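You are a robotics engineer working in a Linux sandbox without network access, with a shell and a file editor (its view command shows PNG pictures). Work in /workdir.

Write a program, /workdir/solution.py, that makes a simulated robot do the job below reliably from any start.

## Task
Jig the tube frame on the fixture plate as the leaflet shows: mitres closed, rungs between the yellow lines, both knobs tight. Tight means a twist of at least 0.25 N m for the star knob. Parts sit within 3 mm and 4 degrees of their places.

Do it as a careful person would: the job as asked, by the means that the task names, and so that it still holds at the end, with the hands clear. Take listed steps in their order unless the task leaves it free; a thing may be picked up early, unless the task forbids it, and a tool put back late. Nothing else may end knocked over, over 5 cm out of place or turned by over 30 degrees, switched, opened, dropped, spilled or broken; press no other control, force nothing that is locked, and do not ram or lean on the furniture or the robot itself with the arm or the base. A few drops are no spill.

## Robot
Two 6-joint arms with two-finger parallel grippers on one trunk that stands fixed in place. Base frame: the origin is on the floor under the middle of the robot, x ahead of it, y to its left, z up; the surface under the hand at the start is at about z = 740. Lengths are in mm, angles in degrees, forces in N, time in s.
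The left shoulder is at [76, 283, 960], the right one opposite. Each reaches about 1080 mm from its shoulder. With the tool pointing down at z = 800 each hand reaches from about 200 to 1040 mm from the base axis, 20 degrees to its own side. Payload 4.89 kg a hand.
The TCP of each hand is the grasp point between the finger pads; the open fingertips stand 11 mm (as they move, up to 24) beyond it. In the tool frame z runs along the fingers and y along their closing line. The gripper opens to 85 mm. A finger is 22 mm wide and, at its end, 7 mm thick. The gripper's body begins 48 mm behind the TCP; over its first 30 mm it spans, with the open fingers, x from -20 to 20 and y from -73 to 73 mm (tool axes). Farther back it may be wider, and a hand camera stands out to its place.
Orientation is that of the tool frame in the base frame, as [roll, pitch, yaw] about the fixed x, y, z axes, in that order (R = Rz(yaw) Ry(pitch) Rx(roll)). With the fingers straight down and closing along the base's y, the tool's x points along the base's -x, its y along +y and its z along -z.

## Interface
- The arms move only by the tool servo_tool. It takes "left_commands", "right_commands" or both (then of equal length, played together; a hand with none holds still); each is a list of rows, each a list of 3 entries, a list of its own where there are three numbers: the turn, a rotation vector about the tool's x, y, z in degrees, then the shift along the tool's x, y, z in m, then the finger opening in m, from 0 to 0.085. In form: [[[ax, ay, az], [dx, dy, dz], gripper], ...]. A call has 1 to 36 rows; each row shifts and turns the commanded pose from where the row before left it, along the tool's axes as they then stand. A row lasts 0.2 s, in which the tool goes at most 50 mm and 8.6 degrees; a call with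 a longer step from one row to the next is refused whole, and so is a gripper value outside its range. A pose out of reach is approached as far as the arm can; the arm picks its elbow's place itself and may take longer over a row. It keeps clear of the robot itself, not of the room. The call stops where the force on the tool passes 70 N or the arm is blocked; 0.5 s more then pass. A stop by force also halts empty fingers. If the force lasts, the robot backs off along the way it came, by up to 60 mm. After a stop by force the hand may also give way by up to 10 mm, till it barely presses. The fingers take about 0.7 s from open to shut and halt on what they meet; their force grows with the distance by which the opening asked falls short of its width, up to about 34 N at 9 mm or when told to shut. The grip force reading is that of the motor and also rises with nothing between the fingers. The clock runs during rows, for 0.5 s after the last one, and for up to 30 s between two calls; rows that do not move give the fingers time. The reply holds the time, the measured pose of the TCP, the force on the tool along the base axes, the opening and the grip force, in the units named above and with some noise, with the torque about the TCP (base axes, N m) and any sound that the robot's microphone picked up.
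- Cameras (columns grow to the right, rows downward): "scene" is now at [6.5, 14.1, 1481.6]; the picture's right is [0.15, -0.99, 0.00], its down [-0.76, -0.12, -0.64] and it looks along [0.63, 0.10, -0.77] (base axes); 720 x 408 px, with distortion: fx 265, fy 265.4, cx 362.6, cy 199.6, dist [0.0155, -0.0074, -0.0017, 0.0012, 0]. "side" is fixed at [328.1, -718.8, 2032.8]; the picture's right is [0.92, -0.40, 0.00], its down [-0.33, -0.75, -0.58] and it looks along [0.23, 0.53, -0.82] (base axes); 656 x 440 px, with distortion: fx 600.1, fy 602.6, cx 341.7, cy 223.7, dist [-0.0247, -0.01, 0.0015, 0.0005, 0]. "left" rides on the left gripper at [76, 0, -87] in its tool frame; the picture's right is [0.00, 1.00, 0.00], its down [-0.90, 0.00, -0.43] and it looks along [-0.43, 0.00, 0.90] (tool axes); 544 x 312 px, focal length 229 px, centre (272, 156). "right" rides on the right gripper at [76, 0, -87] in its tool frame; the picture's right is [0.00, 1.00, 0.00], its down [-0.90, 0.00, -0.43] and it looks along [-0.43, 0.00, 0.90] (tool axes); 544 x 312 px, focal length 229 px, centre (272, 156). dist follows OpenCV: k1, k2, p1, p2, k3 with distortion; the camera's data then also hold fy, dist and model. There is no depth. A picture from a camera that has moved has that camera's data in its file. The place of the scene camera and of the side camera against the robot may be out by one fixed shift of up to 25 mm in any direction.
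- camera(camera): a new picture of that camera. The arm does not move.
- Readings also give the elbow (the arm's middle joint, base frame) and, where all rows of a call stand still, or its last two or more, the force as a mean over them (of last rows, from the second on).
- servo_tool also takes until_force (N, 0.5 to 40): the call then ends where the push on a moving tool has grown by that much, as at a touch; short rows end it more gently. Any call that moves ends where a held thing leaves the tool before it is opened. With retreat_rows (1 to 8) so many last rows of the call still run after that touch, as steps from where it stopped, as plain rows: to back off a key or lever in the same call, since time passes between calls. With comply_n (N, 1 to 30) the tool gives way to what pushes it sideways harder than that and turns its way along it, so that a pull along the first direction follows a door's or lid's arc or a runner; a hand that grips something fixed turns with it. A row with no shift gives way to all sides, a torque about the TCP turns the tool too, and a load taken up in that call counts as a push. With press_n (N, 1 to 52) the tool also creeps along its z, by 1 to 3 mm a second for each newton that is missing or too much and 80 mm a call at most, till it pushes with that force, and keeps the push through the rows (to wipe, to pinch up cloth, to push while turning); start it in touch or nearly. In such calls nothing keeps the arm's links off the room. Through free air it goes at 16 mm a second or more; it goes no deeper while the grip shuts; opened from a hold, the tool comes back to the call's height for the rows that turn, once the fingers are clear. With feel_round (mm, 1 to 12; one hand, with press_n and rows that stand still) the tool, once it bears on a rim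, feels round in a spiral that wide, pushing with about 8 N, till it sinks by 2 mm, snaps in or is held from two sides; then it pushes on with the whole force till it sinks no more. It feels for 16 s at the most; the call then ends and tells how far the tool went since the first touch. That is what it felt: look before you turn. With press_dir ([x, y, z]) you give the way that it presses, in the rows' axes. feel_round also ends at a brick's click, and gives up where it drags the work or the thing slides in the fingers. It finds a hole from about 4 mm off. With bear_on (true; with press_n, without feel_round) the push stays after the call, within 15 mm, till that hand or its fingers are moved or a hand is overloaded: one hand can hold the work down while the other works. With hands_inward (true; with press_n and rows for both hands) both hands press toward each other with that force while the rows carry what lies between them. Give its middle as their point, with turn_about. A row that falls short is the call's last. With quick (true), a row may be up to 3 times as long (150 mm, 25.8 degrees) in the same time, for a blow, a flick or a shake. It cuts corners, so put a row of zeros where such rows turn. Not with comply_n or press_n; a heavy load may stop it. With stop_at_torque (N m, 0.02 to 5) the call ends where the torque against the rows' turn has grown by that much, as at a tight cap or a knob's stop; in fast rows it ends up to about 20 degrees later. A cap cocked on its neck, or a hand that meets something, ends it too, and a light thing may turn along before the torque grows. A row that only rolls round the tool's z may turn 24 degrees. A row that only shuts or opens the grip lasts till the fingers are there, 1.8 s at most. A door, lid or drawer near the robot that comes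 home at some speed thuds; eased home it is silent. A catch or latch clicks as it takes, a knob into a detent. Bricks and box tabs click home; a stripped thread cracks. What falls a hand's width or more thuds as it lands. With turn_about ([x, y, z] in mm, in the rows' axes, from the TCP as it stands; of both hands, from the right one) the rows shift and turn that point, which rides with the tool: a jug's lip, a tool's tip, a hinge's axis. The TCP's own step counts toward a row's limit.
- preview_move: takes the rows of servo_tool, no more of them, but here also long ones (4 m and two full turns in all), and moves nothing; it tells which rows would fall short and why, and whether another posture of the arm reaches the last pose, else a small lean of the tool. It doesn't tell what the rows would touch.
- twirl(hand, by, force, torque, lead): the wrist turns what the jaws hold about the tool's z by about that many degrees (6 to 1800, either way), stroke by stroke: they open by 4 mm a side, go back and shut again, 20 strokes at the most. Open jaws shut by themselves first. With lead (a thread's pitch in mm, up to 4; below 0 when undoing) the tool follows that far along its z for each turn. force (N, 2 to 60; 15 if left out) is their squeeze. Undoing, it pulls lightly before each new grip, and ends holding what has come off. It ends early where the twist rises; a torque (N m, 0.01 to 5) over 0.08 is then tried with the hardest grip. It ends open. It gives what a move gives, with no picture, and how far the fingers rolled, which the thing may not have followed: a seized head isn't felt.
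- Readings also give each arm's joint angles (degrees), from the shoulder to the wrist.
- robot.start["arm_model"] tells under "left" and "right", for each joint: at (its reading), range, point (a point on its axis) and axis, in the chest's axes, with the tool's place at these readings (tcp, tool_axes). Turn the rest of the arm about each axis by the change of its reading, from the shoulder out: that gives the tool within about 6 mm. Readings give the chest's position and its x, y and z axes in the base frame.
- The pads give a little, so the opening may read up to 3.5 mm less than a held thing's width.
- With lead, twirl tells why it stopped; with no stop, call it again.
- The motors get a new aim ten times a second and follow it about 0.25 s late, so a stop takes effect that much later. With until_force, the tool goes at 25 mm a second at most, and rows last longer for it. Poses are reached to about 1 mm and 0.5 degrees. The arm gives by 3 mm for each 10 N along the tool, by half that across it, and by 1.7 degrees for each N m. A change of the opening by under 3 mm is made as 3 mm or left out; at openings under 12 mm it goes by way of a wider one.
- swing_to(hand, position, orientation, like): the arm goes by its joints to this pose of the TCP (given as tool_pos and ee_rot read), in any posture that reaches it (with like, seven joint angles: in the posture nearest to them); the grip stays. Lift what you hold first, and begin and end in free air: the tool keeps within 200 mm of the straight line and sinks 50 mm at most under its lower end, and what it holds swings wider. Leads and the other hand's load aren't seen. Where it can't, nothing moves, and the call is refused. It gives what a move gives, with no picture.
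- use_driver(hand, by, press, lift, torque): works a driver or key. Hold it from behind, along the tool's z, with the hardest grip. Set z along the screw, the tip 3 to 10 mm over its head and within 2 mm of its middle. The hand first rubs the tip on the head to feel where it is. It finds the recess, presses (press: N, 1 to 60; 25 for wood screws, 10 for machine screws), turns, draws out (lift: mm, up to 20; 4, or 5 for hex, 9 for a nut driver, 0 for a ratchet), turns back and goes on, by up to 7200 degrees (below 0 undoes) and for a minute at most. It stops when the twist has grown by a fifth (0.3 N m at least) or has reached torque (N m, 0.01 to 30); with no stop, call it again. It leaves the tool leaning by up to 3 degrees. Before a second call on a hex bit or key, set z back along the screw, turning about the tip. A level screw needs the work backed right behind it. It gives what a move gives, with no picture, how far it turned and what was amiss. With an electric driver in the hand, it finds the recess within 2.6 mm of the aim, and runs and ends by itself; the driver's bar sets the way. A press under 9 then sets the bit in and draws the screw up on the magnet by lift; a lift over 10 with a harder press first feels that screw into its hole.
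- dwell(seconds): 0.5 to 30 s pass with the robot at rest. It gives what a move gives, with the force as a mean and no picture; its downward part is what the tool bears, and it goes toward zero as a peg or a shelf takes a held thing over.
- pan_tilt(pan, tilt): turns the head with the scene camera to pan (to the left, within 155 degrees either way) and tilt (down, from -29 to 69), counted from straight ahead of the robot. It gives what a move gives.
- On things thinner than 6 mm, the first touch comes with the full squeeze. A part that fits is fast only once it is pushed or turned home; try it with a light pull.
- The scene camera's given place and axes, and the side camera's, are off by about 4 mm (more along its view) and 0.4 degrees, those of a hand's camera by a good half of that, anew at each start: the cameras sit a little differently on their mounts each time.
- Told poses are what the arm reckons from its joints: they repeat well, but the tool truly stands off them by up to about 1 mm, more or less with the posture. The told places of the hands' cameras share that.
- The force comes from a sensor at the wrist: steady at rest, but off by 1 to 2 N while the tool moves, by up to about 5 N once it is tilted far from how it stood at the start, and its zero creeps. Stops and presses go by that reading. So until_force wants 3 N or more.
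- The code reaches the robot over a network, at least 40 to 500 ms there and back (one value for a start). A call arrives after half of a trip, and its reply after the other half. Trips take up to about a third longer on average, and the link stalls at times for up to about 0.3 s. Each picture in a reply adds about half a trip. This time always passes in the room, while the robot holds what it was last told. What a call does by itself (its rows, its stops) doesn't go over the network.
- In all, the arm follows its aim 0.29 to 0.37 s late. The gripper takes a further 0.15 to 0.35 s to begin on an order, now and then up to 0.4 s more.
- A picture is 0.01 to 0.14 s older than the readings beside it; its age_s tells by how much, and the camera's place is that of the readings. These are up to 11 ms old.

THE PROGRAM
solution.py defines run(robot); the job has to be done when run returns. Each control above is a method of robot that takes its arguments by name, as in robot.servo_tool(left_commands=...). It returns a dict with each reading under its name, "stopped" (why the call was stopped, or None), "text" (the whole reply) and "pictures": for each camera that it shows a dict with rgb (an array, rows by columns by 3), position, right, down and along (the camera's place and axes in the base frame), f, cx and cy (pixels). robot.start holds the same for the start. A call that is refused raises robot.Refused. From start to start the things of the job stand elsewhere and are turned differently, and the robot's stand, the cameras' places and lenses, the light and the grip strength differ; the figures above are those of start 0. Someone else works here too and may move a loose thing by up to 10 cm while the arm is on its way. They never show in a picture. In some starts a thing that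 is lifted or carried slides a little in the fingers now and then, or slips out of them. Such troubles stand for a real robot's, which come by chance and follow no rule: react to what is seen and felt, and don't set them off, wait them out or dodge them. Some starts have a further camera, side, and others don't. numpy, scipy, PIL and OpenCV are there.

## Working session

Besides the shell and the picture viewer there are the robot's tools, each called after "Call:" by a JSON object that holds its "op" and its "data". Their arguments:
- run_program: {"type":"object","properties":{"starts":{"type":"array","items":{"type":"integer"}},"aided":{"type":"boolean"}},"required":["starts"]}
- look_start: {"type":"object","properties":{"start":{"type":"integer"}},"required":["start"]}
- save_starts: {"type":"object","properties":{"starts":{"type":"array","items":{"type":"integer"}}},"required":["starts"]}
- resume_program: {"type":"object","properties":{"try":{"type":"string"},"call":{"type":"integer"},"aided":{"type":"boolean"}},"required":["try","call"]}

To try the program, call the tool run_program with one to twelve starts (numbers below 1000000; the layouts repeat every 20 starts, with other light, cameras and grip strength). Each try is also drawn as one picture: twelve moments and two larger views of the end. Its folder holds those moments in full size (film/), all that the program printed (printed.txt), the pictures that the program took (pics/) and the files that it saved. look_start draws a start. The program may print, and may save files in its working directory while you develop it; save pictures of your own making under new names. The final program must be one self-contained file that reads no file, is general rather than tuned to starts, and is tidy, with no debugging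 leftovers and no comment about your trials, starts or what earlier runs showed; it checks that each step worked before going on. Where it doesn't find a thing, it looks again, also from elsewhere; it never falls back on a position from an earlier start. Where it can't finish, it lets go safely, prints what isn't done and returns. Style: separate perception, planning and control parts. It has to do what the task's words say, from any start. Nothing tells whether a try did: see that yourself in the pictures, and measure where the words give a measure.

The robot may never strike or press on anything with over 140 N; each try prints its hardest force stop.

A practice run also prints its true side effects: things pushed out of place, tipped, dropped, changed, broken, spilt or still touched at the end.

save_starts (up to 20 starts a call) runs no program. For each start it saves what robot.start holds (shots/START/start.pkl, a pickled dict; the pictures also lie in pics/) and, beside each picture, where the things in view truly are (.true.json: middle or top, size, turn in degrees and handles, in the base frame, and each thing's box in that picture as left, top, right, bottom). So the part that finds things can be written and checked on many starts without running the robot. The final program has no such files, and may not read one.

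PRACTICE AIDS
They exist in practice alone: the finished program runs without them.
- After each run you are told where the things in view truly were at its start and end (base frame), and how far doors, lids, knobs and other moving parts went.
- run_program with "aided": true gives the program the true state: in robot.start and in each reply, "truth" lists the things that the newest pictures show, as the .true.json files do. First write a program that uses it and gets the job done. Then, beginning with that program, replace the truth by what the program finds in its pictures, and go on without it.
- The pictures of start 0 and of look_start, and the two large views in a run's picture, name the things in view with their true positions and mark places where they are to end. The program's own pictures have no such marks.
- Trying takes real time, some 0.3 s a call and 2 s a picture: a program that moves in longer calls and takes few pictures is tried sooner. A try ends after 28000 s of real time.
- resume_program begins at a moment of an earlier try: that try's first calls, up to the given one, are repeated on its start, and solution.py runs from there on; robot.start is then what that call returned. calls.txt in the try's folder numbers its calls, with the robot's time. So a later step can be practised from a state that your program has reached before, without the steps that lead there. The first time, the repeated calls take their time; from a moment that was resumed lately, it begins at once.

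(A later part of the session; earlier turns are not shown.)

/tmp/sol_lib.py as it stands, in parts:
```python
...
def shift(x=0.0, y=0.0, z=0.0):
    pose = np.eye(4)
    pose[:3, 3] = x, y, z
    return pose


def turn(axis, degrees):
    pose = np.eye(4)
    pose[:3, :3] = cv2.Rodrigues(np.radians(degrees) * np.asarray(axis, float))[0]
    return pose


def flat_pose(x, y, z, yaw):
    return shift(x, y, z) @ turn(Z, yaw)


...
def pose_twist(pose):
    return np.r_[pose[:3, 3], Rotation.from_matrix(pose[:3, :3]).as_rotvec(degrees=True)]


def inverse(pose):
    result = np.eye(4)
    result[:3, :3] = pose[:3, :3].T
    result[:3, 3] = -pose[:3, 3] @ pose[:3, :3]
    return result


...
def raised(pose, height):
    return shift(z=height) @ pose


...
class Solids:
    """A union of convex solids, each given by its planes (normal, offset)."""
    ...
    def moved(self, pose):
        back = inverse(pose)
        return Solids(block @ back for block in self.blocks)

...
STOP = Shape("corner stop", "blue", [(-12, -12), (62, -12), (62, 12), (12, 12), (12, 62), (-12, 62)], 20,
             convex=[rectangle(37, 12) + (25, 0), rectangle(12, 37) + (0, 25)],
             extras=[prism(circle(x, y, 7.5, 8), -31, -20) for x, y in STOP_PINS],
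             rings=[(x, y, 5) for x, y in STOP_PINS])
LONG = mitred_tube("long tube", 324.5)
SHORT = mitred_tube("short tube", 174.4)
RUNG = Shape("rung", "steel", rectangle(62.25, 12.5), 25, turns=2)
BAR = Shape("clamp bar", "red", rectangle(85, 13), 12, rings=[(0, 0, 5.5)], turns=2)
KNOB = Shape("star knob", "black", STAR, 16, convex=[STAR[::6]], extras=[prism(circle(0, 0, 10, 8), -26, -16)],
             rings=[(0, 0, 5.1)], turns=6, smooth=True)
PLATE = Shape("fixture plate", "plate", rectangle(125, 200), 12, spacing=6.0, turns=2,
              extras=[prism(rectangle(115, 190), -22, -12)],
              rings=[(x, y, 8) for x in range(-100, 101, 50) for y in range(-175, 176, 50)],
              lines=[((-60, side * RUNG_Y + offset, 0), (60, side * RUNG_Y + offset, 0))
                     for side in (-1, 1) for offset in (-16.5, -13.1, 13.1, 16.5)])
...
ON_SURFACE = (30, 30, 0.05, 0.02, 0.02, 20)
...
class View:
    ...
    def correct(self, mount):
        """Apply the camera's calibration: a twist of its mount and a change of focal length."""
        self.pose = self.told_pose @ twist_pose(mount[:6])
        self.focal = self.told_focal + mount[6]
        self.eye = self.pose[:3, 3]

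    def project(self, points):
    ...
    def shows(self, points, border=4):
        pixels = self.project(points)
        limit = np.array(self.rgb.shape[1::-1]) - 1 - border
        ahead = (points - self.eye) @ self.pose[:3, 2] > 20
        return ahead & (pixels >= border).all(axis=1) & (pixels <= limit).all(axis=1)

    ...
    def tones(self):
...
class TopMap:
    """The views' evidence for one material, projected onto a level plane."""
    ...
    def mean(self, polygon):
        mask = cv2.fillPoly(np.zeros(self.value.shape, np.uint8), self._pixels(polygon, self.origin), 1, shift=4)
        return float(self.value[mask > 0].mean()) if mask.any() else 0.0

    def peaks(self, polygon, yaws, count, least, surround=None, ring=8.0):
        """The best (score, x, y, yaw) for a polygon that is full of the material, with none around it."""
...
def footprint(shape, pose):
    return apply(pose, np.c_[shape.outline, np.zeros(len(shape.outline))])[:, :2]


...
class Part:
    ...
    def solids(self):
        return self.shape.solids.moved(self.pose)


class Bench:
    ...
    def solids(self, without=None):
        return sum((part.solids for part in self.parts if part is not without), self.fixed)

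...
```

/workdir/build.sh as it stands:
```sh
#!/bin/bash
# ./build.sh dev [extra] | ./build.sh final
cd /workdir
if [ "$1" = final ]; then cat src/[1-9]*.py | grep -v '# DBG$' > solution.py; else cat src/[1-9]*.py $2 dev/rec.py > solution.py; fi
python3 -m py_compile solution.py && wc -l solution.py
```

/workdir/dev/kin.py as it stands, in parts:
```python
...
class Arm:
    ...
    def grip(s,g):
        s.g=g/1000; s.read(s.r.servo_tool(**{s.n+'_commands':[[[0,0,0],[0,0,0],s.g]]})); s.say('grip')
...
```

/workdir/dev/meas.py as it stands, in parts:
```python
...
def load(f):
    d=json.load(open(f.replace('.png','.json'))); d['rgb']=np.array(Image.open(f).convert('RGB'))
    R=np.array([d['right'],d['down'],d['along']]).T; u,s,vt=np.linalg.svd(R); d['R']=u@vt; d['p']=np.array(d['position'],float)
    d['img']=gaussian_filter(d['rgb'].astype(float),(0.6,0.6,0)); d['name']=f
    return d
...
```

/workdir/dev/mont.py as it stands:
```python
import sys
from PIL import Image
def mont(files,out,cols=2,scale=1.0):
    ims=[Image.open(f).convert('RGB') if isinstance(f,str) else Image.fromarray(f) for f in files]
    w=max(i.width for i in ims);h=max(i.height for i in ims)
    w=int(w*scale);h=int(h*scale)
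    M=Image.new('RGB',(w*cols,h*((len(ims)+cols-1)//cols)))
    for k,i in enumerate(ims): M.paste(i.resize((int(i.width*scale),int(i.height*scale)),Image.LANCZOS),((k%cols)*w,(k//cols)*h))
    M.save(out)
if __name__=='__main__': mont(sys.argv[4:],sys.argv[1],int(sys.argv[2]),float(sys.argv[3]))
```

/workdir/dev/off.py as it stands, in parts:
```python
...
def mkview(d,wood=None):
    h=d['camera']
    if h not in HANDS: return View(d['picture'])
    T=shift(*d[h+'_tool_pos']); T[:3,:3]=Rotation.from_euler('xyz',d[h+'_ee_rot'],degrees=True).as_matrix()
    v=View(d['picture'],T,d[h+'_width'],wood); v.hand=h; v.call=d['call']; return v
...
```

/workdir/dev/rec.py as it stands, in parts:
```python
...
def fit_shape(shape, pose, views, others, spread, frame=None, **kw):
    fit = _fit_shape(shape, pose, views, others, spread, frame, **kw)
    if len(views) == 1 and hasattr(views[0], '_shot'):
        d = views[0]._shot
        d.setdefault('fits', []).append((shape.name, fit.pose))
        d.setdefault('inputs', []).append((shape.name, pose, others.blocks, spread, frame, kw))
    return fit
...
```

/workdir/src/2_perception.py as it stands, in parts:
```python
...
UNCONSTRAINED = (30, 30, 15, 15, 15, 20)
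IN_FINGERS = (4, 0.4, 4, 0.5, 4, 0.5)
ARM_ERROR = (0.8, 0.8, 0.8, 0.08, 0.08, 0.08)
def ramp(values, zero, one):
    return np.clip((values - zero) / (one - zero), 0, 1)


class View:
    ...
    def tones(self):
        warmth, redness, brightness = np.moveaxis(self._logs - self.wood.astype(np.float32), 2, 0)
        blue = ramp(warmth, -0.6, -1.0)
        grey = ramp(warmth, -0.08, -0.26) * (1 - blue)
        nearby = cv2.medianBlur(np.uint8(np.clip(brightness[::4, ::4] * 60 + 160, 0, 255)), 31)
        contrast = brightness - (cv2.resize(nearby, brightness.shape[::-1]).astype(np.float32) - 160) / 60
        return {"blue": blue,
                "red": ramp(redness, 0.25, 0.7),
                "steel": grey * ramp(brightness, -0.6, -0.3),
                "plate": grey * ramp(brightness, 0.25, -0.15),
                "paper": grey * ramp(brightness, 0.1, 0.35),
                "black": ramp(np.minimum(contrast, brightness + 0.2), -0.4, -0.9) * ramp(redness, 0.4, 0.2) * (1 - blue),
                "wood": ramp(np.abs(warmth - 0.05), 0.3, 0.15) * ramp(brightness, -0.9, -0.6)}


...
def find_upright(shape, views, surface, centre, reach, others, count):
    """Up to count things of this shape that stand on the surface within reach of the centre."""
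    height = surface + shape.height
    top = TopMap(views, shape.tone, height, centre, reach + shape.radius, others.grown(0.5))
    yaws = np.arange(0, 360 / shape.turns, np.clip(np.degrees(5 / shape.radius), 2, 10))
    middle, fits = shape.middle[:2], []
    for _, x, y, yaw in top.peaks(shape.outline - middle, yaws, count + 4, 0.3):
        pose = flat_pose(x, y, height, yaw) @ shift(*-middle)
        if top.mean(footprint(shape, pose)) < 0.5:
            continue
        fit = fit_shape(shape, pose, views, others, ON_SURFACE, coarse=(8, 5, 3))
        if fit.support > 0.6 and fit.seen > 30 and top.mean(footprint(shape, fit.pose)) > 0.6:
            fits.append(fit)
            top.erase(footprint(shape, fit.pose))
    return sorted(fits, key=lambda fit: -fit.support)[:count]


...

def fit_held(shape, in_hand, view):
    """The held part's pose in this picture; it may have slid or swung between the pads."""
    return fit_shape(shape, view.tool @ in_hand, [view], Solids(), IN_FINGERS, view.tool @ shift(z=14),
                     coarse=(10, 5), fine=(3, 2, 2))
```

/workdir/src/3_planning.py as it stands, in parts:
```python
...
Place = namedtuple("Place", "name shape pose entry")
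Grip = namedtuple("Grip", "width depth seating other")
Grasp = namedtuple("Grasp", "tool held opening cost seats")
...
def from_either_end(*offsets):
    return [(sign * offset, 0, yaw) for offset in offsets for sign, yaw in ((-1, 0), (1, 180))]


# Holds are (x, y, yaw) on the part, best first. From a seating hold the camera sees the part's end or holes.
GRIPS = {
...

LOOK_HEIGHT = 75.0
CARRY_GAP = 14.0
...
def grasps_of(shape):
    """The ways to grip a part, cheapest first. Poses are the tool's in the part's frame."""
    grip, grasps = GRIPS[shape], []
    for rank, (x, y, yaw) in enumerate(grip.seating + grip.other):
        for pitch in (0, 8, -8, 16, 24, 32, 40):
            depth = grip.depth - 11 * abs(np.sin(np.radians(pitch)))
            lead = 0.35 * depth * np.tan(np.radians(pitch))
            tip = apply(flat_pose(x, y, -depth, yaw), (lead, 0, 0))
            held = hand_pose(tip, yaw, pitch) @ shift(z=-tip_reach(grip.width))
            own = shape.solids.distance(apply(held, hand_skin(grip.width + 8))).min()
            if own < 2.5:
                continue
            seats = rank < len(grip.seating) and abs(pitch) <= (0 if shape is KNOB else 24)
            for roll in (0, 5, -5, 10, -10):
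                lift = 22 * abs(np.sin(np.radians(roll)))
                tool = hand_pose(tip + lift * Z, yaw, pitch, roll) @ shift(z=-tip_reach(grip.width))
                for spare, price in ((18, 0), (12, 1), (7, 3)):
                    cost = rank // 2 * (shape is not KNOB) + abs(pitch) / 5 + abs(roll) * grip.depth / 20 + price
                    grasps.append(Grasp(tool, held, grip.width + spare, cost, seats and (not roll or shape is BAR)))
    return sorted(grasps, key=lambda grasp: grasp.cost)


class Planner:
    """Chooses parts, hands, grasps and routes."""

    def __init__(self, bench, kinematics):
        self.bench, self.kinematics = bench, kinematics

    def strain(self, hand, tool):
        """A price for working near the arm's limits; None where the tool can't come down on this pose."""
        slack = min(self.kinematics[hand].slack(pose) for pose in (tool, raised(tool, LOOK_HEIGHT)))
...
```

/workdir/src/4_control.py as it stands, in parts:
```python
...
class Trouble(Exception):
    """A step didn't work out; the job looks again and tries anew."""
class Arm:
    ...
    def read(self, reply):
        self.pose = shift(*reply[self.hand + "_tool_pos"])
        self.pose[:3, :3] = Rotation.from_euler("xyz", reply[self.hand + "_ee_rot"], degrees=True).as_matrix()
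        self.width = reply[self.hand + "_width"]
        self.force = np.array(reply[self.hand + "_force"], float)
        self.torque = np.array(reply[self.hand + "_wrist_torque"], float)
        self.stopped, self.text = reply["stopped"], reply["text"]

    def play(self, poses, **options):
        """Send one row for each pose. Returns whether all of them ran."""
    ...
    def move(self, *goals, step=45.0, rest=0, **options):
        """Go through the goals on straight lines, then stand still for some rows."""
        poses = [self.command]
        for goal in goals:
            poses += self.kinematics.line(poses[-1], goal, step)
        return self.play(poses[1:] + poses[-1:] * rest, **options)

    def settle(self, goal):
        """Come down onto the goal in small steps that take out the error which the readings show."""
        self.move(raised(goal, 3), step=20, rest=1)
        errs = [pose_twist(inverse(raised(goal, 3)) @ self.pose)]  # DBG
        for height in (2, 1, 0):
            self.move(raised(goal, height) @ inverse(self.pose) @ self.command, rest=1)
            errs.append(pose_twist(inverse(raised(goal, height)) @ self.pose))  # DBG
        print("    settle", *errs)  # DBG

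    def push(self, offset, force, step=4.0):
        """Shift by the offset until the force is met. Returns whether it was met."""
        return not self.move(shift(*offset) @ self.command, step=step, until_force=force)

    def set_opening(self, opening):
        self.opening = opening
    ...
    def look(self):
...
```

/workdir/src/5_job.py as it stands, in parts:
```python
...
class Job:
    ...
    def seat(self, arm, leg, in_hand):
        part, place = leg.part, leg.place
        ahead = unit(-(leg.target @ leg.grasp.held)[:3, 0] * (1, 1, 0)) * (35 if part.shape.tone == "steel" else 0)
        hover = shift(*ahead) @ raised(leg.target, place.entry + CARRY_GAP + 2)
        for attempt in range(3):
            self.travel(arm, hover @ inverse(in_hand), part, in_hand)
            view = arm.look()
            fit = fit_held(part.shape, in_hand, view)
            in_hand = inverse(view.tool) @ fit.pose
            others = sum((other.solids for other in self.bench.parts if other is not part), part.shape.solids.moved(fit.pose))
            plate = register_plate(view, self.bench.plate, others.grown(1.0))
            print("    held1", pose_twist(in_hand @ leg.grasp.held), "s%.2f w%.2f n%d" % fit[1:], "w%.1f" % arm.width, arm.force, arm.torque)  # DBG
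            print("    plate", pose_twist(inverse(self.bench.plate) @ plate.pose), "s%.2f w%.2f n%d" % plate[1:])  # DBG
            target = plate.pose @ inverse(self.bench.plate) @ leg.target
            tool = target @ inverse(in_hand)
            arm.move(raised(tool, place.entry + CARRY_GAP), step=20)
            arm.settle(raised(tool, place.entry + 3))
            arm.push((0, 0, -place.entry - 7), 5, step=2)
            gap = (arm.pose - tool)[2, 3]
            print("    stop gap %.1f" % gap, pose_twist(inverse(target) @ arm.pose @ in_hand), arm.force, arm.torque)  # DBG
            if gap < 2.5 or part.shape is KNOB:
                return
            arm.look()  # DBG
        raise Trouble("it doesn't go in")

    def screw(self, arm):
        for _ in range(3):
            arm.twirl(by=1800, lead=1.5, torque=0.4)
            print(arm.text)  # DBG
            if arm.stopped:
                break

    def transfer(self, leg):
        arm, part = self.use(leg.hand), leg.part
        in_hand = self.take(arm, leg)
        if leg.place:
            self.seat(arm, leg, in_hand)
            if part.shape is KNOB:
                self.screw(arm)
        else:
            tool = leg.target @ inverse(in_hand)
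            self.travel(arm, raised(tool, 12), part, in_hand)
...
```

```bash
cd /workdir && head -36 runs/008_start0/printed.txt
```

```text
zero [-0.15 -0.13  0.  ] [-0.4  0.   0. ] [ 779.6 -150.   900. ] [-179.8, 0.0, -140.0] [10.6, 42.5, 0.0, 67.0, 109.7, 90.1, -29.4]
zero [-0.15 -0.13  0.  ] [-0.4  0.  -0.1] [ 779.6 -150.   899.9] [-179.8, 0.0, -140.0] [10.6, 42.5, 0.0, 67.0, 109.7, 90.1, -29.4]
zero [-0.15 -0.13  0.  ] [-0.4  0.1 -0.1] [ 779.6 -149.9  899.9] [-179.8, 0.0, -140.0] [10.6, 42.5, 0.0, 67.0, 109.7, 90.1, -29.4]
zero [-0.15 -0.13  0.  ] [-0.4  0.  -0.1] [ 779.6 -150.   899.9] [-179.8, 0.0, -140.0] [10.6, 42.5, 0.0, 67.0, 109.7, 90.1, -29.4]
x.2 [-0.15 -0.13  0.  ] [-0.6  0.  -0.1] [ 779.6 -150.   899.9] [-179.8, 0.0, -140.0] [10.6, 42.5, 0.0, 67.0, 109.7, 90.1, -29.4]
x.2 [-0.15 -0.13  0.  ] [-0.8  0.  -0.1] [ 779.6 -150.   899.9] [-179.8, 0.0, -140.0] [10.6, 42.5, 0.0, 67.0, 109.7, 90.1, -29.4]
x.2 [-0.15 -0.13  0.  ] [0.1 0.3 0.1] [ 780.7 -149.7  900.1] [-179.8, 0.0, -140.0] [10.6, 42.7, 0.0, 66.8, 109.5, 90.1, -29.4]
x.2 [-0.15 -0.13  0.  ] [-0.1  0.3  0.2] [ 780.7 -149.7  900.2] [-179.8, 0.0, -140.0] [10.6, 42.7, 0.0, 66.8, 109.6, 90.1, -29.4]
x.2 [-0.15 -0.13  0.  ] [-0.3  0.3  0.2] [ 780.7 -149.7  900.2] [-179.8, 0.0, -140.0] [10.6, 42.7, 0.0, 66.8, 109.6, 90.1, -29.4]
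x.2 [-0.15 -0.13  0.  ] [-0.5  0.3  0.2] [ 780.7 -149.7  900.2] [-179.8, 0.0, -140.0] [10.6, 42.7, 0.0, 66.8, 109.6, 90.1, -29.4]
x.2 [-0.15 -0.13  0.  ] [0.4 0.5 0. ] [ 781.8 -149.5  900. ] [-179.8, 0.0, -140.0] [10.6, 42.8, 0.0, 66.5, 109.4, 90.1, -29.4]
x.2 [-0.15 -0.13  0.  ] [0.2 0.5 0.2] [ 781.8 -149.5  900.2] [-179.8, 0.0, -140.0] [10.6, 42.8, 0.0, 66.5, 109.4, 90.1, -29.4]
x.2 [-0.15 -0.13  0.  ] [-0.   0.5  0.2] [ 781.8 -149.5  900.2] [-179.8, 0.0, -140.0] [10.6, 42.8, 0.0, 66.5, 109.4, 90.1, -29.4]
x.2 [-0.15 -0.13  0.  ] [-0.2  0.5  0.2] [ 781.8 -149.5  900.2] [-179.8, 0.0, -140.0] [10.6, 42.8, 0.0, 66.5, 109.4, 90.1, -29.4]
x.2 [-0.15 -0.13  0.  ] [-0.4  0.5  0.2] [ 781.8 -149.5  900.2] [-179.8, 0.0, -140.0] [10.6, 42.8, 0.0, 66.5, 109.4, 90.1, -29.4]
x.2 [-0.15 -0.13  0.  ] [0.4 0.4 0.1] [ 782.8 -149.6  900.1] [-179.8, 0.0, -140.0] [10.6, 43.0, 0.0, 66.3, 109.3, 90.1, -29.4]
x-.2 [-0.15 -0.13  0.  ] [0.6 0.4 0.2] [ 782.8 -149.6  900.2] [-179.8, 0.0, -140.0] [10.6, 42.9, 0.0, 66.3, 109.3, 90.1, -29.4]
x-.2 [-0.15 -0.13  0.  ] [-0.   0.5  0.2] [ 782.  -149.5  900.2] [-179.8, 0.0, -140.0] [10.6, 42.8, 0.0, 66.5, 109.4, 90.1, -29.4]
x-.2 [-0.15 -0.13  0.  ] [0.2 0.5 0.1] [ 782.  -149.5  900.1] [-179.8, 0.0, -140.0] [10.6, 42.9, 0.0, 66.5, 109.4, 90.1, -29.4]
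x-.2 [-0.15 -0.13  0.  ] [0.4 0.5 0.1] [ 782.  -149.5  900.1] [-179.8, 0.0, -140.0] [10.6, 42.9, 0.0, 66.5, 109.4, 90.1, -29.4]
x-.2 [-0.15 -0.13  0.  ] [-0.1  0.5  0. ] [ 781.3 -149.5  900. ] [-179.8, 0.0, -140.0] [10.6, 42.7, 0.0, 66.7, 109.5, 90.1, -29.4]
x-.2 [-0.15 -0.13  0.  ] [ 0.1  0.5 -0.2] [ 781.3 -149.5  899.8] [-179.8, 0.0, -140.0] [10.6, 42.8, 0.0, 66.6, 109.5, 90.1, -29.4]
yaw.1 [-0.15 -0.13  0.1 ] [ 0.1  0.5 -0.1] [ 781.3 -149.5  899.9] [-179.8, 0.0, -140.0] [10.6, 42.8, 0.0, 66.6, 109.5, 90.1, -29.4]
yaw.1 [-0.15 -0.13  0.2 ] [ 0.1  0.5 -0.1] [ 781.3 -149.5  899.9] [-179.8, 0.0, -140.0] [10.6, 42.8, 0.0, 66.6, 109.5, 90.1, -29.4]
yaw.1 [-0.15 -0.13  0.3 ] [ 0.1  0.5 -0.1] [ 781.3 -149.5  899.9] [-179.8, 0.0, -140.0] [10.6, 42.8, 0.0, 66.6, 109.5, 90.1, -29.4]
yaw.1 [-0.15 -0.13 -0.1 ] [ 0.1  0.5 -0.1] [ 781.3 -149.5  899.9] [-179.8, 0.0, -140.5] [10.6, 42.8, 0.0, 66.6, 109.5, 90.1, -28.9]
yaw.1 [-0.15 -0.13 -0.  ] [ 0.1  0.5 -0.1] [ 781.3 -149.5  899.9] [-179.8, 0.0, -140.5] [10.6, 42.8, 0.0, 66.6, 109.5, 90.1, -28.9]
yaw.1 [-0.15 -0.13  0.1 ] [ 0.1  0.5 -0.1] [ 781.3 -149.5  899.9] [-179.8, 0.0, -140.5] [10.6, 42.8, 0.0, 66.6, 109.5, 90.1, -28.9]
yaw.1 [-0.15 -0.13  0.2 ] [ 0.1  0.4 -0.1] [ 781.3 -149.6  899.9] [-179.8, 0.0, -140.5] [10.6, 42.8, 0.0, 66.6, 109.5, 90.1, -28.9]
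yaw.1 [-0.15 -0.13  0.3 ] [ 0.1  0.5 -0.1] [ 781.3 -149.5  899.9] [-179.8, 0.0, -140.5] [10.6, 42.8, 0.0, 66.6, 109.5, 90.1, -28.9]
yaw.1 [-0.16 -0.13 -0.1 ] [ 0.1  0.4 -0.1] [ 781.3 -149.6  899.9] [-179.8, 0.0, -141.0] [10.6, 42.8, 0.0, 66.6, 109.5, 90.1, -28.4]
yaw.1 [-0.16 -0.13 -0.  ] [ 0.1  0.4 -0.1] [ 781.3 -149.6  899.9] [-179.8, 0.0, -141.0] [10.6, 42.8, 0.0, 66.6, 109.5, 90.1, -28.4]
yaw.1 [-0.16 -0.13  0.1 ] [ 0.1  0.5 -0.1] [ 781.3 -149.5  899.9] [-179.8, 0.0, -141.0] [10.6, 42.8, 0.0, 66.6, 109.5, 90.1, -28.4]
yaw.1 [-0.16 -0.13  0.2 ] [ 0.1  0.5 -0.1] [ 781.3 -149.5  899.9] [-179.8, 0.0, -141.0] [10.6, 42.8, 0.0, 66.6, 109.5, 90.1, -28.4]
z-1 [-0.16 -0.13  0.2 ] [0.1 0.4 0. ] [ 781.3 -149.6  899. ] [-179.8, 0.0, -141.0] [10.6, 42.8, 0.0, 66.7, 109.6, 90.1, -28.4]
z-1 [-0.16 -0.13  0.2 ] [-0.   0.2  0. ] [ 781.2 -149.8  898. ] [-179.8, 0.0, -141.0] [10.6, 42.9, 0.0, 66.8, 109.7, 90.1, -28.4]
```

```bash
cd /workdir && cat > dev/t4.py <<'E'
from off import *
D=pickle.load(open('runs/007_start0/shots.pkl','rb')); V=[mkview(d) for d in D['shots'][1:19]]
M={'right':[0.6,-2.35,3.84,0.01,-0.05,-0.07,-0.32],'left':[0.7,-1.3,1.34,-0.11,0.17,0.09,0.01]}
for v in V: v.correct(np.array(M[v.hand]))
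plate=flat_pose(675,50.3,761.5,0)
top=TopMap(V,'black',766,(783,-200),150,PLATE.solids.moved(plate))
print(top.peaks(KNOB.outline,np.arange(0,60,10),5,.1))
p=flat_pose(783,-170,766,-22); print(top.mean(footprint(KNOB,p)), fit_shape(KNOB,p,V,PLATE.solids.moved(plate),ON_SURFACE,coarse=(8,5,3)))
ims=[]
for v in V:
    if v.shows(p[None,:3,3])[0]:
        u=v.project(p[None,:3,3])[0].astype(int); 
        a=cv2.getRectSubPix(v.rgb,(90,90),tuple(map(float,u))); b=cv2.getRectSubPix(np.uint8(v.tones['black']*255),(90,90),tuple(map(float,u)))
        ims.append(cv2.resize(np.vstack([a,np.dstack([b]*3)]),None,fx=2,fy=2))
ims.append(np.dstack([cv2.resize(np.uint8(top.value*255),(180,180))]*3))
mont(ims,'pics/a.png',8)
E
python3 dev/t4.py
```

```text
[(0.5735151171684265, np.float64(797.0), np.float64(-268.0), 0.0), (0.33659812808036804, np.float64(785.0), np.float64(-168.0), 10.0), (0.19277384877204895, np.float64(679.0), np.float64(-64.0), 40.0), (0.19180533289909363, np.float64(733.0), np.float64(-72.0), 30.0), (0.1854281723499298, np.float64(727.0), np.float64(-120.0), 50.0)]
0.5599132180213928 Fit(pose=array([[   0.93,    0.36,   -0.  ,  782.73],
       [  -0.36,    0.93,   -0.  , -169.27],
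       [   0.  ,    0.  ,    1.  ,  765.97],
       [   0.  ,    0.  ,    0.  ,    1.  ]]), support=0.8879837123912065, weakest=np.float64(0.5853658536585366), seen=410)
```

View /workdir/pics/a.png

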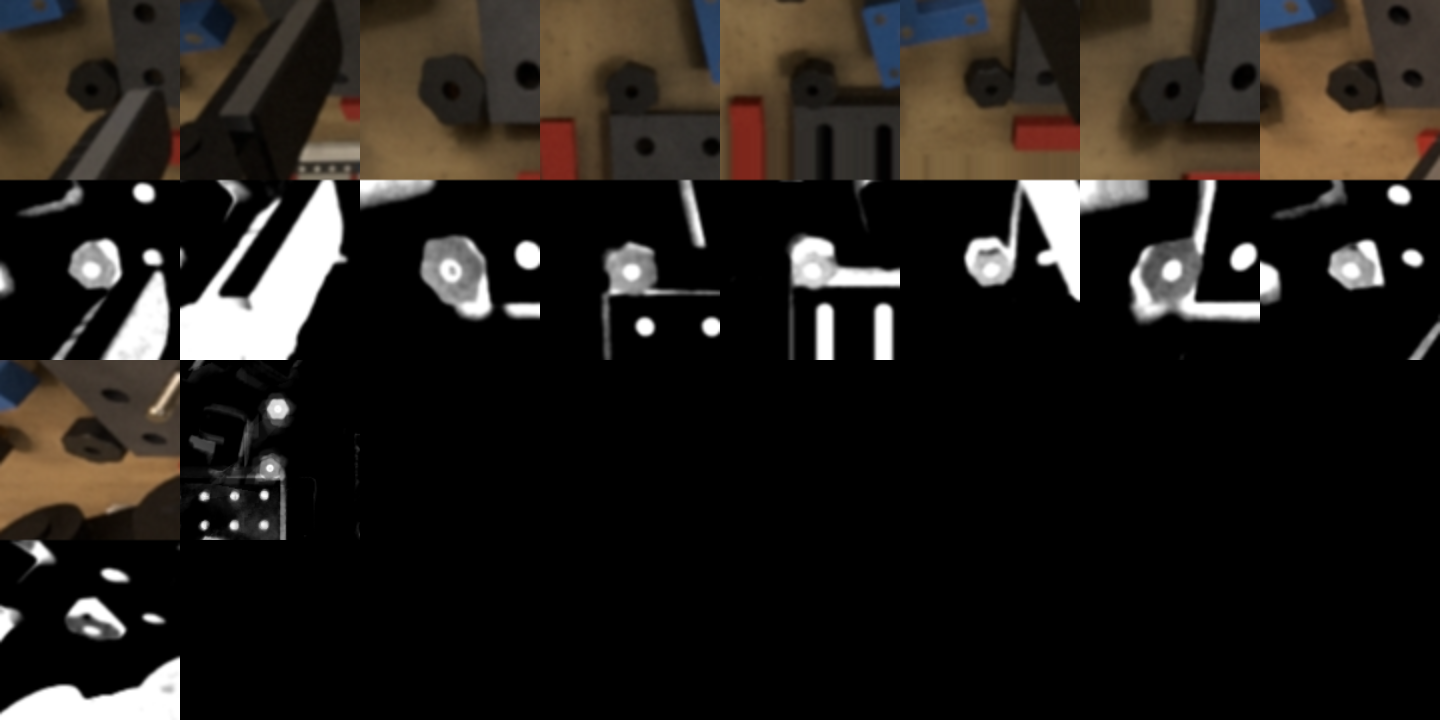

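```bash
cd /workdir && python3 - <<'E'
p='src/2_perception.py'; s=open(p).read()
s=s.replace("ramp(np.minimum(contrast, brightness + 0.2), -0.4, -0.9)","ramp(np.minimum(contrast, brightness + 0.2), -0.35, -0.8)")
s=s.replace("top.peaks(shape.outline - middle, yaws, count + 4, 0.3)","top.peaks(shape.outline - middle, yaws, count + 4, 0.22)")
s=s.replace("if top.mean(footprint(shape, pose)) < 0.5:","if top.mean(footprint(shape, pose)) < 0.4:")
s=s.replace("top.mean(footprint(shape, fit.pose)) > 0.6:","top.mean(footprint(shape, fit.pose)) > 0.45:")
s=s[:s.index("def fit_held")]+'''def fit_held(shape, in_hand, view):
    """The held part's pose in this picture; it may have slid or swung between the pads."""
    pose, pads = view.tool @ in_hand, view.tool @ shift(z=14)
    steady = fit_shape(shape, pose, [view], Solids(), STEADY_IN_FINGERS, pads, fine=(3, 2, 2))
    slid = fit_shape(shape, pose, [view], Solids(), SLID_IN_FINGERS, pads, coarse=(14, 8, 4), fine=(3, 2, 2))
    return slid if slid.support > steady.support + 0.08 else steady
'''
s=s.replace("IN_FINGERS = (4, 0.4, 4, 0.5, 4, 0.5)","STEADY_IN_FINGERS = (1.5, 0.4, 0.7, 0.4, 1, 0.4)\nSLID_IN_FINGERS = (8, 0.4, 5, 0.5, 6, 0.5)")
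open(p,'w').write(s)

p='src/3_planning.py'; s=open(p).read()
a=s.index("# Holds are"); b=s.index("LOOK_HEIGHT =")
s=s[:a]+'''# Holds are (x, y, yaw) on the part, best first. From a seating hold the camera sees the part's holes, or looks
# straight down on its end.
GRIPS = {
    STOP: Grip(24, 17, 24, [(28, 0, 0), (0, 28, 90), (34, 0, 0), (0, 34, 90)],
               [(30, 0, 180), (0, 30, 270), (42, 0, 0), (0, 42, 90), (42, 0, 180), (0, 42, 270)]),
    LONG: Grip(25, 20, 0, from_either_end(66), from_either_end(0, 30, -30, -60)),
    SHORT: Grip(25, 14, 0, from_either_end(-4), from_either_end(22, -22, 42, -42)),
    RUNG: Grip(25, 16, 0, from_either_end(-19), from_either_end(0, 20, 40, -40)),
    BAR: Grip(26, 10, 16, from_either_end(5, 18), from_either_end(-15, 35, -35, 55)),
    KNOB: Grip(35, 15, 0, [(0, 0, yaw) for yaw in range(0, 360, 60)], [])}

# Ways into the fit, as (x, y, z, tilt) of the part's underside from its place. A long tube or a rung goes in with
# one end first and is pushed toward that end, which makes room for the other. A short tube slides in from
# outside over the stops, so that its mitres centre it.
WAYS_IN = {
    STOP: [(0, 0, 14, 0)],
    LONG: [(-3, -3, 32, 2), (-3, -3, 20, 2), (0.6, -3, 20, 2), (0.6, -3, 13, 0), (0, -3, 13, 0)],
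    SHORT: [(0, 4, 30, 0), (0, 4, 22.5, 0), (0, -0.3, 22.5, 0)],
    RUNG: [(-3, 0, 34, 4.5), (-3, 0, 25, 4.5), (0.8, 0, 25, 4.5), (0.8, 0, 19, 0), (0, 0, 19, 0)],
    BAR: [(0, 0, 25, 0)],
    KNOB: [(0, 0, 13, 0)]}

'''+s[b:]
s=s.replace('"width depth seating other"','"width depth steepest seating other"')
s=s.replace("abs(pitch) <= (0 if shape is KNOB else 24)","abs(pitch) <= grip.steepest")
s=s.replace('''class Planner:''','''def way_in(shape, target):
    """The part's poses on its way into the fit."""
    underside = shift(z=-shape.height)
    return [target @ shift(x, y, z) @ underside @ turn(Y, tilt) @ inverse(underside) for x, y, z, tilt in WAYS_IN[shape]]


class Planner:''')
open(p,'w').write(s)

p='src/4_control.py'; s=open(p).read()
a=s.index("    def settle"); b=s.index("    def push")
s=s[:a]+'''    def settle(self, goal):
        """Go to the goal, then take out the error that the readings show, in the arm's smallest steps."""
        self.move(goal, step=20, rest=1)
        errs = [(goal - self.pose)[:3, 3], pose_twist(goal @ inverse(self.pose))[3:]]  # DBG
        for _ in range(2):
            along = np.round((goal - self.pose)[:3, 3] * 0.95)
            about = np.round(pose_twist(goal @ inverse(self.pose))[3:] * 1.7) / 2
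            if along.any() or about.any():
                point = self.command[:3, 3]
                self.move(shift(*(point + along)) @ turn(about, 1.0) @ shift(*-point) @ self.command, rest=1)
                errs += [(goal - self.pose)[:3, 3], pose_twist(goal @ inverse(self.pose))[3:]]  # DBG
        print("    settle", *errs)  # DBG

'''+s[b:]
open(p,'w').write(s)

p='src/5_job.py'; s=open(p).read()
a=s.index("            tool = target @ inverse(in_hand)\n            arm.move(raised(tool, place.entry + CARRY"); b=s.index("    def screw")
s=s[:a]+'''            tool = target @ inverse(in_hand)
            first, *others = [pose @ inverse(in_hand) for pose in way_in(part.shape, target)]
            arm.move(raised(first, 8), step=20)
            arm.settle(first)
            offset = arm.command @ inverse(first)
            free = not others or arm.move(*[offset @ pose for pose in others], step=2, until_force=12)
            if others: print("    way in", free, pose_twist(inverse(target) @ arm.pose @ in_hand), arm.force, arm.torque)  # DBG
            if free:
                arm.push((0, 0, (tool - arm.pose)[2, 3] - 4), 5, step=2)
            gap = (arm.pose - tool)[2, 3]
            print("    stop gap %.1f" % gap, pose_twist(inverse(target) @ arm.pose @ in_hand), arm.force, arm.torque)  # DBG
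            if gap > 2.5 and part.shape in (BAR, STOP):
                arm.play([arm.command] * 2, press_n=8, feel_round=2)
                print(arm.text[:400])  # DBG
                arm.command = arm.pose
                arm.push((0, 0, (tool - arm.pose)[2, 3] - 4), 5, step=2)
                gap = (arm.pose - tool)[2, 3]
                print("    stop gap %.1f" % gap, pose_twist(inverse(target) @ arm.pose @ in_hand), arm.force, arm.torque)  # DBG
            if gap < 2.5 or part.shape is KNOB:
                if part.shape is LONG:
                    arm.push(target[:3, 1] * 6 + Z * 0.6, 4, step=1)
                    print("    out", pose_twist(inverse(target) @ arm.pose @ in_hand), arm.force, arm.torque)  # DBG
                return
            arm.look()  # DBG
        raise Trouble("it doesn't go in")

'''+s[b:]
open(p,'w').write(s)
E
./build.sh dev
```

```text
1217 solution.py
```

Call:
{"op": "run_program", "data": {"starts": [0], "aided": true}}

```text
start 0: the program ran to its end; ended at 635 s after 316 calls; force stops 0; side effects: none; picture: runs/009_start0/film.png
truly, at the start (base frame, mm): corner stop middle [460.0, -152.0, 756.0], turned 140.0 degrees; corner stop middle [803.0, -384.0, 756.0], turned 123.0 degrees; corner stop middle [674.0, -358.0, 756.0], turned -150.0 degrees; corner stop middle [697.0, -221.0, 756.0], turned -77.0 degrees; long mitred tube middle [618.0, 286.0, 752.0], turned 3.0 degrees; short mitred tube middle [569.0, 422.0, 752.0], turned 3.0 degrees; square-cut rung middle [807.0, 421.0, 752.0], turned 9.0 degrees; red clamp bar middle [859.0, 147.0, 746.0], turned -94.0 degrees; long mitred tube middle [731.0, 359.0, 752.0], turned -4.0 degrees; short mitred tube middle [643.0, 518.0, 752.0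], turned -14.0 degrees; square-cut rung middle [881.0, 484.0, 752.0], turned -13.0 degrees; red clamp bar middle [845.0, -55.0, 746.0], turned -90.0 degrees; star knob middle [783.0, -170.0, 753.0], turned -22.0 degrees; star knob middle [796.0, -268.0, 753.0], turned 60.0 degrees
truly, at the end (base frame, mm): corner stop middle [600.0, 200.0, 766.0], turned 90.0 degrees; corner stop middle [750.0, -100.0, 766.0], turned -90.0 degrees; corner stop middle [600.0, -100.0, 766.0], turned -180.0 degrees; corner stop middle [750.0, 200.0, 766.0], turned 0.0 degrees; long mitred tube middle [599.0, 50.0, 774.0], turned -90.0 degrees; short mitred tube middle [676.0, 200.0, 774.0], turned 180.0 degrees; square-cut rung middle [674.0, 0.0, 774.0], turned 0.0 degrees; red clamp bar middle [675.0, -50.0, 793.0], turned 0.0 degrees; long mitred tube middle [751.0, 51.0, 774.0], turned 90.0 degrees; short mitred tube middle [676.0, -100.0, 774.0], turned 0.0 degrees; square-cut rung middle [675.0, 100.0, 774.0], turned 0.0 degrees; red clamp bar middle [675.0, 149.0, 793.0], turned 180.0 degrees; star knob middle [783.0, -170.0, 753.0], turned -22.0 degrees; star knob middle [796.0, -265.0, 753.0], turned 60.0 degrees
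right direct cost 0.0 [ 796. -268.  753.]
    confirm [0.05 0.13 0.05] s0.89 w0.17 n66
    closed w39.2 [-0.7 -0.1  0. ] [-0.01 -0.1   0.02] [ 0.17  0.27  0.18  0.4  -0.1   0.27]
  TROUBLE the grip missed
[245] right star knob: right direct cost 0.0 [ 796. -268.  753.]
    confirm [0.18 0.37 0.39] s0.85 w0.00 n67
    closed w39.2 [-0.9 -0.2  2.5] [ 0.   -0.09  0.  ] [ 0.44  0.9  -0.22  0.2   0.1   0.25]
  TROUBLE the grip missed
[252] right star knob: right direct cost 0.0 [ 797. -268.  753.]
    confirm [ 0.02  0.91 -0.4 ] s0.83 w0.17 n66
    closed w39.2 [-1.1 -0.3  0. ] [ 0.   -0.17  0.  ] [ 0.86  0.19  0.08  0.1   0.1  -0.14]
  TROUBLE the grip missed
[259] right star knob: right direct cost 0.0 [ 797. -267.  753.]
    confirm [0.17 0.64 0.08] s0.85 w0.33 n67
    closed w39.2 [-0.3 -1.1  0.6] [ 0.13 -0.06  0.01] [-0.27  0.05  0.18 -0.   -0.2  -0.06]
  TROUBLE the grip missed
[266] right star knob: right direct cost 0.0 [ 797. -266.  753.]
    confirm [0.04 0.39 0.25] s0.85 w0.00 n66
    closed w39.2 [-1.1 -0.5  0.1] [ 0.05 -0.17  0.01] [-0.73 -0.04  0.99 -0.   -0.2  -0.31]
  TROUBLE the grip missed
[273] left star knob: right direct cost 0.1 [ 797. -266.  753.]
    confirm [-0.14 -0.21 -0.21] s0.89 w0.17 n67
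    closed w39.2 [-0.8 -0.5  0.3] [ 0.04 -0.14  0.  ] [ 0.33  0.39 -0.31 -0.1  -0.2  -0.02]
  TROUBLE the grip missed
[280] left star knob: right direct cost 0.1 [ 797. -266.  753.]
    confirm [-0.03  0.3   0.25] s0.85 w0.17 n67
    closed w39.2 [-0.8 -0.9  0.1] [ 0.1  -0.13  0.  ] [-0.09  0.08 -0.11 -0.1  -0.2  -0.27]
  TROUBLE the grip missed
[287] left star knob: right direct cost 0.1 [ 797. -266.  753.]
    confirm [ 0.04  0.66 -0.14] s0.87 w0.17 n66
    closed w39.2 [-1.  -0.7  0.1] [ 0.08 -0.15  0.  ] [-0.46  0.62  0.09 -0.   -0.    0.09]
  TROUBLE the grip missed
[294] left star knob: right direct cost 0.1 [ 797. -265.  753.]
    confirm [ 0.2   0.72 -0.21] s0.87 w0.17 n66
    closed w39.2 [-0.3 -0.8  0.1] [ 0.08 -0.05  0.02] [-0.17 -0.6   0.39 -0.   -0.    0.18]
  TROUBLE the grip missed
[301] left star knob: right direct cost 0.1 [ 797. -264.  753.]
    confirm [ 0.08 -0.67  0.28] s0.85 w0.00 n67
    closed w39.2 [-0.3 -0.5  0.1] [ 0.05 -0.06  0.  ] [-0.38 -0.23 -0.11 -0.   -0.   -0.04]
  TROUBLE the grip missed
[308] left star knob: right direct cost 0.1 [ 797. -265.  753.]
    confirm [-0.15 -0.05 -0.66] s0.83 w0.17 n66
    closed w39.2 [-0.6 -0.8  0.1] [ 0.09 -0.09  0.01] [-0.54  0.12 -0.41 -0.   -0.1   0.11]
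  TROUBLE the grip missed
```

```bash
cd /workdir; grep -v -e '^    plate' -e closed -e found runs/009_start0/printed.txt | head -110 | cut -c1-170
```

```text
right [ 0.51 -2.37  3.64 -0.01 -0.03 -0.09 -0.26] [675.26  50.39 761.71] 0.35
left [ 0.79 -1.04  0.74 -0.1   0.16  0.09 -0.13] [674.89  50.29 762.11] 0.32
[40] near right corner stop: right direct cost 0.0 [ 675. -358.  755.]
    confirm [ 0.44  0.05 -0.11] s0.86 w0.00 n217
    held0 [-0.55 -0.33  0.65  0.31  0.01 -0.01] s0.77 w0.00 n192
    held1 [-0.12 -0.17 -0.01  0.04 -0.54  0.12] s0.77 w0.00 n192 w24.0 [-0.3 -0.4 -1.7] [ 0.02 -0.09  0.  ]
    settle [ 0.07  0.18 -0.09] [ 0.27  0.1  -0.27]
    stop gap -0.0 [-0.03 -0.54 -0.2  -0.17 -0.4   0.07] [-0.2  0.5 -1.6] [-0.08 -0.12  0.  ]
    confirm [ 0.07 -0.42  0.44] s0.76 w0.00 n188
[55] far right corner stop: right direct cost 0.0 [ 803. -384.  755.]
    confirm [0.17 0.16 0.03] s0.79 w0.00 n217
    held0 [-0.77  0.85  0.54  0.11 -0.74 -0.05] s0.62 w0.00 n191
    held1 [-0.22 -0.3   0.28  0.11  0.02 -0.08] s0.82 w0.00 n191 w24.0 [ 0.  -0.4 -1.5] [ 0.08 -0.03  0.02]
    settle [-0.07 -0.4   0.9 ] [-0.18 -0.48 -0.21] [ 0.03 -0.4   0.6 ] [-0.28  0.12 -0.21] [ 0.03 -0.5  -0.9 ] [-0.28  0.12 -0.21]
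    stop gap -0.0 [ 0.23 -0.49 -0.13 -0.12 -0.28  0.21] [-0.8 -0.7 -1.1] [ 0.09 -0.14  0.01]
    confirm [ 0.06 -1.02  0.28] s0.79 w0.00 n188
[71] near left corner stop: left direct cost 0.0 [ 460. -152.  756.]
    confirm [-0.22  0.2   0.12] s0.79 w0.00 n217
    held0 [-1.36  0.12  1.02  0.23  0.66  0.15] s0.86 w0.00 n191
    held1 [-0.43 -0.07  0.62  0.03 -0.32  0.26] s0.84 w0.00 n192 w24.0 [-0.5  0.1 -2. ] [-0.03 -0.04 -0.01]
    settle [-0.3   0.07 -0.08] [-0.07  0.18  0.13]
    stop gap 0.4 [-0.04 -0.12  0.42  0.18  0.07 -0.13] [-0.1  0.4 -2.1] [-0.06  0.01  0.  ]
    confirm [-0.24  0.36 -0.13] s0.83 w0.00 n188
[86] far left corner stop: left direct cost 3.9 [ 697. -221.  755.]
    confirm [0.09 0.26 0.12] s0.99 w0.95 n167
    held0 [-0.27 -0.14 -0.3  -0.3   0.14  0.01] s0.85 w0.00 n192
    held1 [-0.36 -0.48 -0.43 -0.3   0.07  0.11] s0.86 w0.00 n191 w24.0 [-0.2  0.1 -1.9] [-0.04 -0.05 -0.01]
    settle [ 0.13 -1.11 -0.18] [-0.09  0.09  0.08] [-0.17  0.19 -0.08] [-0.09  0.09  0.08]
    stop gap -0.8 [-0.12 -0.13 -0.77 -0.09  0.09 -0.08] [-0.4  0.5  0.4] [-0.13  0.   -0.01]
    confirm [-0.48 -0.36 -0.16] s1.00 w1.00 n153
[101] far long tube: left direct cost 0.0 [731. 360. 752.]
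    confirm [ 0.16 -0.11  0.04] s1.00 w1.00 n236
    held0 [-0.1   0.09 -0.12  0.01  0.02  0.19] s0.99 w0.98 n107
    held1 [-0.03  0.28  0.12  0.04  0.5   0.26] s0.98 w0.95 n107 w25.2 [-0.1  0.2 -1.4] [-0.11 -0.02 -0.02]
    settle [-0.64 -0.23 -0.76] [ 0.09 -0.07 -0.21] [ 0.46 -0.13  0.04] [ 0.09 -0.07 -0.21]
    way in True [-0.42 -3.13 12.7  -0.26 -0.29  0.21] [ 0.   0.  -1.1] [-0.08 -0.01 -0.01]
    stop gap -0.4 [-0.03 -3.33 -0.7  -0.26 -0.29  0.21] [-0.1  0.2  0.7] [-0.11  0.    0.  ]
    out [-0.33  1.12 -0.4  -0.26 -0.29 -0.09] [-1.  -0.1 -1.6] [-0.12  0.05 -0.14]
    confirm [ 0.01  1.13 -0.05] s1.00 w1.00 n242
[118] near long tube: left direct cost 1.0 [618. 287. 753.]
    confirm [ 0.19 -0.13 -0.05] s0.97 w0.92 n240
    held0 [ 0.71 -0.1   0.67 -0.01 -0.61  0.01] s0.97 w0.93 n109
    held1 [ 0.65  0.06 -0.67  0.01 -0.15  0.08] s1.00 w1.00 n106 w24.8 [ 0.3  0.  -1.4] [ 0.11  0.05 -0.01]
    settle [-0.2   0.76 -1.  ] [-0.13 -0.08 -0.39] [ 0.2  -0.34  0.4 ] [-0.34 -0.08  0.11] [ 0.2  -0.64 -0.2 ] [0.56 0.12 0.1 ]
    way in True [ 0.37 -2.48 13.33  0.19  0.46 -0.1 ] [ 0.  -0.1 -1. ] [ 0.12 -0.01 -0.01]
    stop gap 0.7 [ 0.68 -2.99  0.89  0.19  0.16 -0.1 ] [ 0.4 -0.7  0.8] [ 0.28  0.01 -0.01]
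    out [ 0.16  1.01  1.63  0.19  0.46 -0.1 ] [ 1.3  0.1 -1. ] [0.07 0.02 0.03]
    confirm [0.96 1.03 0.01] s0.99 w0.98 n242
[136] right short tube: left direct cost 0.0 [642. 519. 752.]
    confirm [-0.31  0.18 -0.1 ] s1.00 w1.00 n146
    held0 [ 0.45 -0.19 -0.11 -0.01 -0.22  0.05] s0.97 w0.93 n117
    held1 [ 0.83  0.35 -0.3   0.01 -0.21 -0.14] s0.87 w0.75 n119 w24.8 [ 0.1 -0.2 -0.4] [0.03 0.02 0.  ]
    settle [-0.24 -0.07 -0.11] [-0.07  0.04  0.11]
    way in True [ 0.04 -0.19 21.9  -0.07  0.04 -0.11] [ 0.3  0.  -0.8] [0.01 0.02 0.  ]
    stop gap -0.1 [-0.54  0.25 -0.13  0.04  0.44 -0.01] [ 0.2 -0.1  1.4] [ 0.01 -0.12  0.  ]
    confirm [-0.55  0.33 -0.3 ] s1.00 w1.00 n146
[151] left short tube: left direct cost 2.1 [569. 423. 753.]
    confirm [-0.39 -0.24 -0.15] s1.00 w1.00 n146
    held0 [ 0.14 -0.08 -0.4  -0.05 -0.48 -0.03] s0.94 w0.79 n119
    held1 [ 0.36 -0.18 -0.27  0.   -0.44  0.07] s0.99 w0.97 n118 w24.8 [ 0.3 -0.4 -0.6] [ 0.05  0.03 -0.01]
    settle [-0.75 -0.45 -0.3 ] [-0.02 -0.33  0.19] [ 0.55 -0.45 -0.1 ] [-0.12  0.07  0.09] [-0.85 -0.45  0.4 ] [-0.12  0.07  0.09]
    way in True [ 0.36  0.48 22.29  0.12 -0.07 -0.09] [ 0.2 -0.6 -0.7] [ 0.12  0.05 -0.01]
    stop gap -0.2 [ 0.91  0.58 -0.22  0.12 -0.27 -0.09] [ 0.5 -0.1  0.8] [ 0.02 -0.11 -0.01]
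    confirm [6.09 0.41 0.13] s0.64 w0.00 n133
[168] right rung: left direct cost 0.0 [806. 421. 752.]
    confirm [0.21 0.09 0.11] s1.00 w1.00 n116
    held0 [ 0.26  0.15 -0.31 -0.01 -0.63  0.35] s0.94 w0.86 n90
    held1 [ 0.19  0.22 -0.41  0.   -0.94  0.31] s0.91 w0.76 n90 w25.2 [-0.2 -0.4  0. ] [ 0.07 -0.04 -0.01]
    settle [ 1.35  1.1  -0.25] [ 0.25 -0.03  0.02] [ 0.45 -0.4  -0.15] [ 0.25 -0.03  0.02]
    way in True [-0.33  0.51 19.52 -0.02 -0.07 -0.04] [ 0.1 -0.5 -0.6] [ 0.08  0.   -0.02]
    stop gap 0.1 [ 0.39  0.5   0.08 -0.02 -0.17 -0.04] [ 0.1 -0.2  1.7] [ 0.01 -0.11 -0.02]
    confirm [-0.96  0.41  0.11] s0.97 w0.90 n116
[184] left rung: left direct cost 0.0 [881. 484. 752.]
    confirm [-0.24 -0.23  0.04] s0.99 w0.98 n116
    held0 [ 0.11 -0.13  0.43 -0.02 -0.32 -0.12] s0.95 w0.83 n90
    held1 [ 0.16  0.09  0.13 -0.01 -0.39  0.01] s0.95 w0.86 n90 w24.8 [-0.1 -0.6 -0.2] [ 0.08 -0.01 -0.01]
    settle [0.29 0.41 0.51] [0.18 0.02 0.27]
    way in True [ 0.37 -0.28 18.75 -0.01 -0.18 -0.26] [ 0.  -0.5 -0.3] [ 0.09 -0.01 -0.01]
    stop gap 0.2 [-0.48 -0.13  0.15  0.09  0.12 -0.16] [-0.2 -0.3  1.6] [ 0.09 -0.05 -0.01]
    confirm [ 0.42  0.44 -0.09] s0.72 w0.00 n116
[199] right clamp bar: left direct cost 0.0 [859. 147. 746.]
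    confirm [-0.04 -0.27  0.  ] s1.00 w1.00 n174
    held0 [-0.51  0.07 -0.16 -0.    0.04  0.01] s0.97 w0.85 n146
    held1 [ 0.17  0.22 -0.21 -0.01  0.42 -0.02] s0.90 w0.60 n150 w26.0 [ 0.1 -0.8 -0.9] [ 0.14  0.02 -0.03]
    settle [ 0.83 -0.03  0.14] [ 0.02 -0.1   0.22] [-0.17 -0.23  0.54] [ 0.02 -0.1   0.22] [-0.37  0.07 -0.96] [ 0.02 -0.1   0.22]
    stop gap 0.3 [ 0.12 -0.07  0.23  0.12 -0.4  -0.22] [-0.1 -0.4  2.3] [ 0.07  0.31 -0.04]
    confirm [-0.7  -0.07 -0.31] s0.92 w0.60 n159
[215] left clamp bar: right direct cost 0.2 [845. -55. 746.]
    confirm [-0.13 -0.33  0.12] s1.00 w1.00 n174
    held0 [ 0.03 -0.49  0.05  0.02  0.01 -0.13] s0.99 w0.94 n135
    held1 [-0.59  0.06  0.27 -0.01  0.7  -0.1 ] s1.00 w0.98 n138 w26.0 [-0.4 -0.5 -2.1] [ 0.06 -0.07  0.01]
    settle [ 1.51 -1.95  0.38] [-0.14 -0.49  0.16] [ 0.11  0.45 -0.12] [-0.24  0.01  0.16]
    stop gap -0.2 [ 0.   -0.52 -0.18  0.14 -0.01 -0.16] [-0.7  0.1 -0.4] [-0.01  0.    0.01]
    confirm [ 0.67 -0.54 -0.11] s0.96 w0.80 n159
[231] right star knob: right direct cost 0.0 [ 796. -268.  753.]
    confirm [-0.    0.02  0.19] s0.89 w0.17 n67
  TROUBLE the grip missed
[238] right star knob: right direct cost 0.0 [ 796. -268.  753.]
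    confirm [0.05 0.13 0.05] s0.89 w0.17 n66
  TROUBLE the grip missed
[245] right star knob: right direct cost 0.0 [ 796. -268.  753.]
    confirm [0.18 0.37 0.39] s0.85 w0.00 n67
  TROUBLE the grip missed
[252] right star knob: right direct cost 0.0 [ 797. -268.  753.]
    confirm [ 0.02  0.91 -0.4 ] s0.83 w0.17 n66
  TROUBLE the grip missed
[259] right star knob: right direct cost 0.0 [ 797. -267.  753.]
    confirm [0.17 0.64 0.08] s0.85 w0.33 n67
  TROUBLE the grip missed
[266] right star knob: right direct cost 0.0 [ 797. -266.  753.]
```

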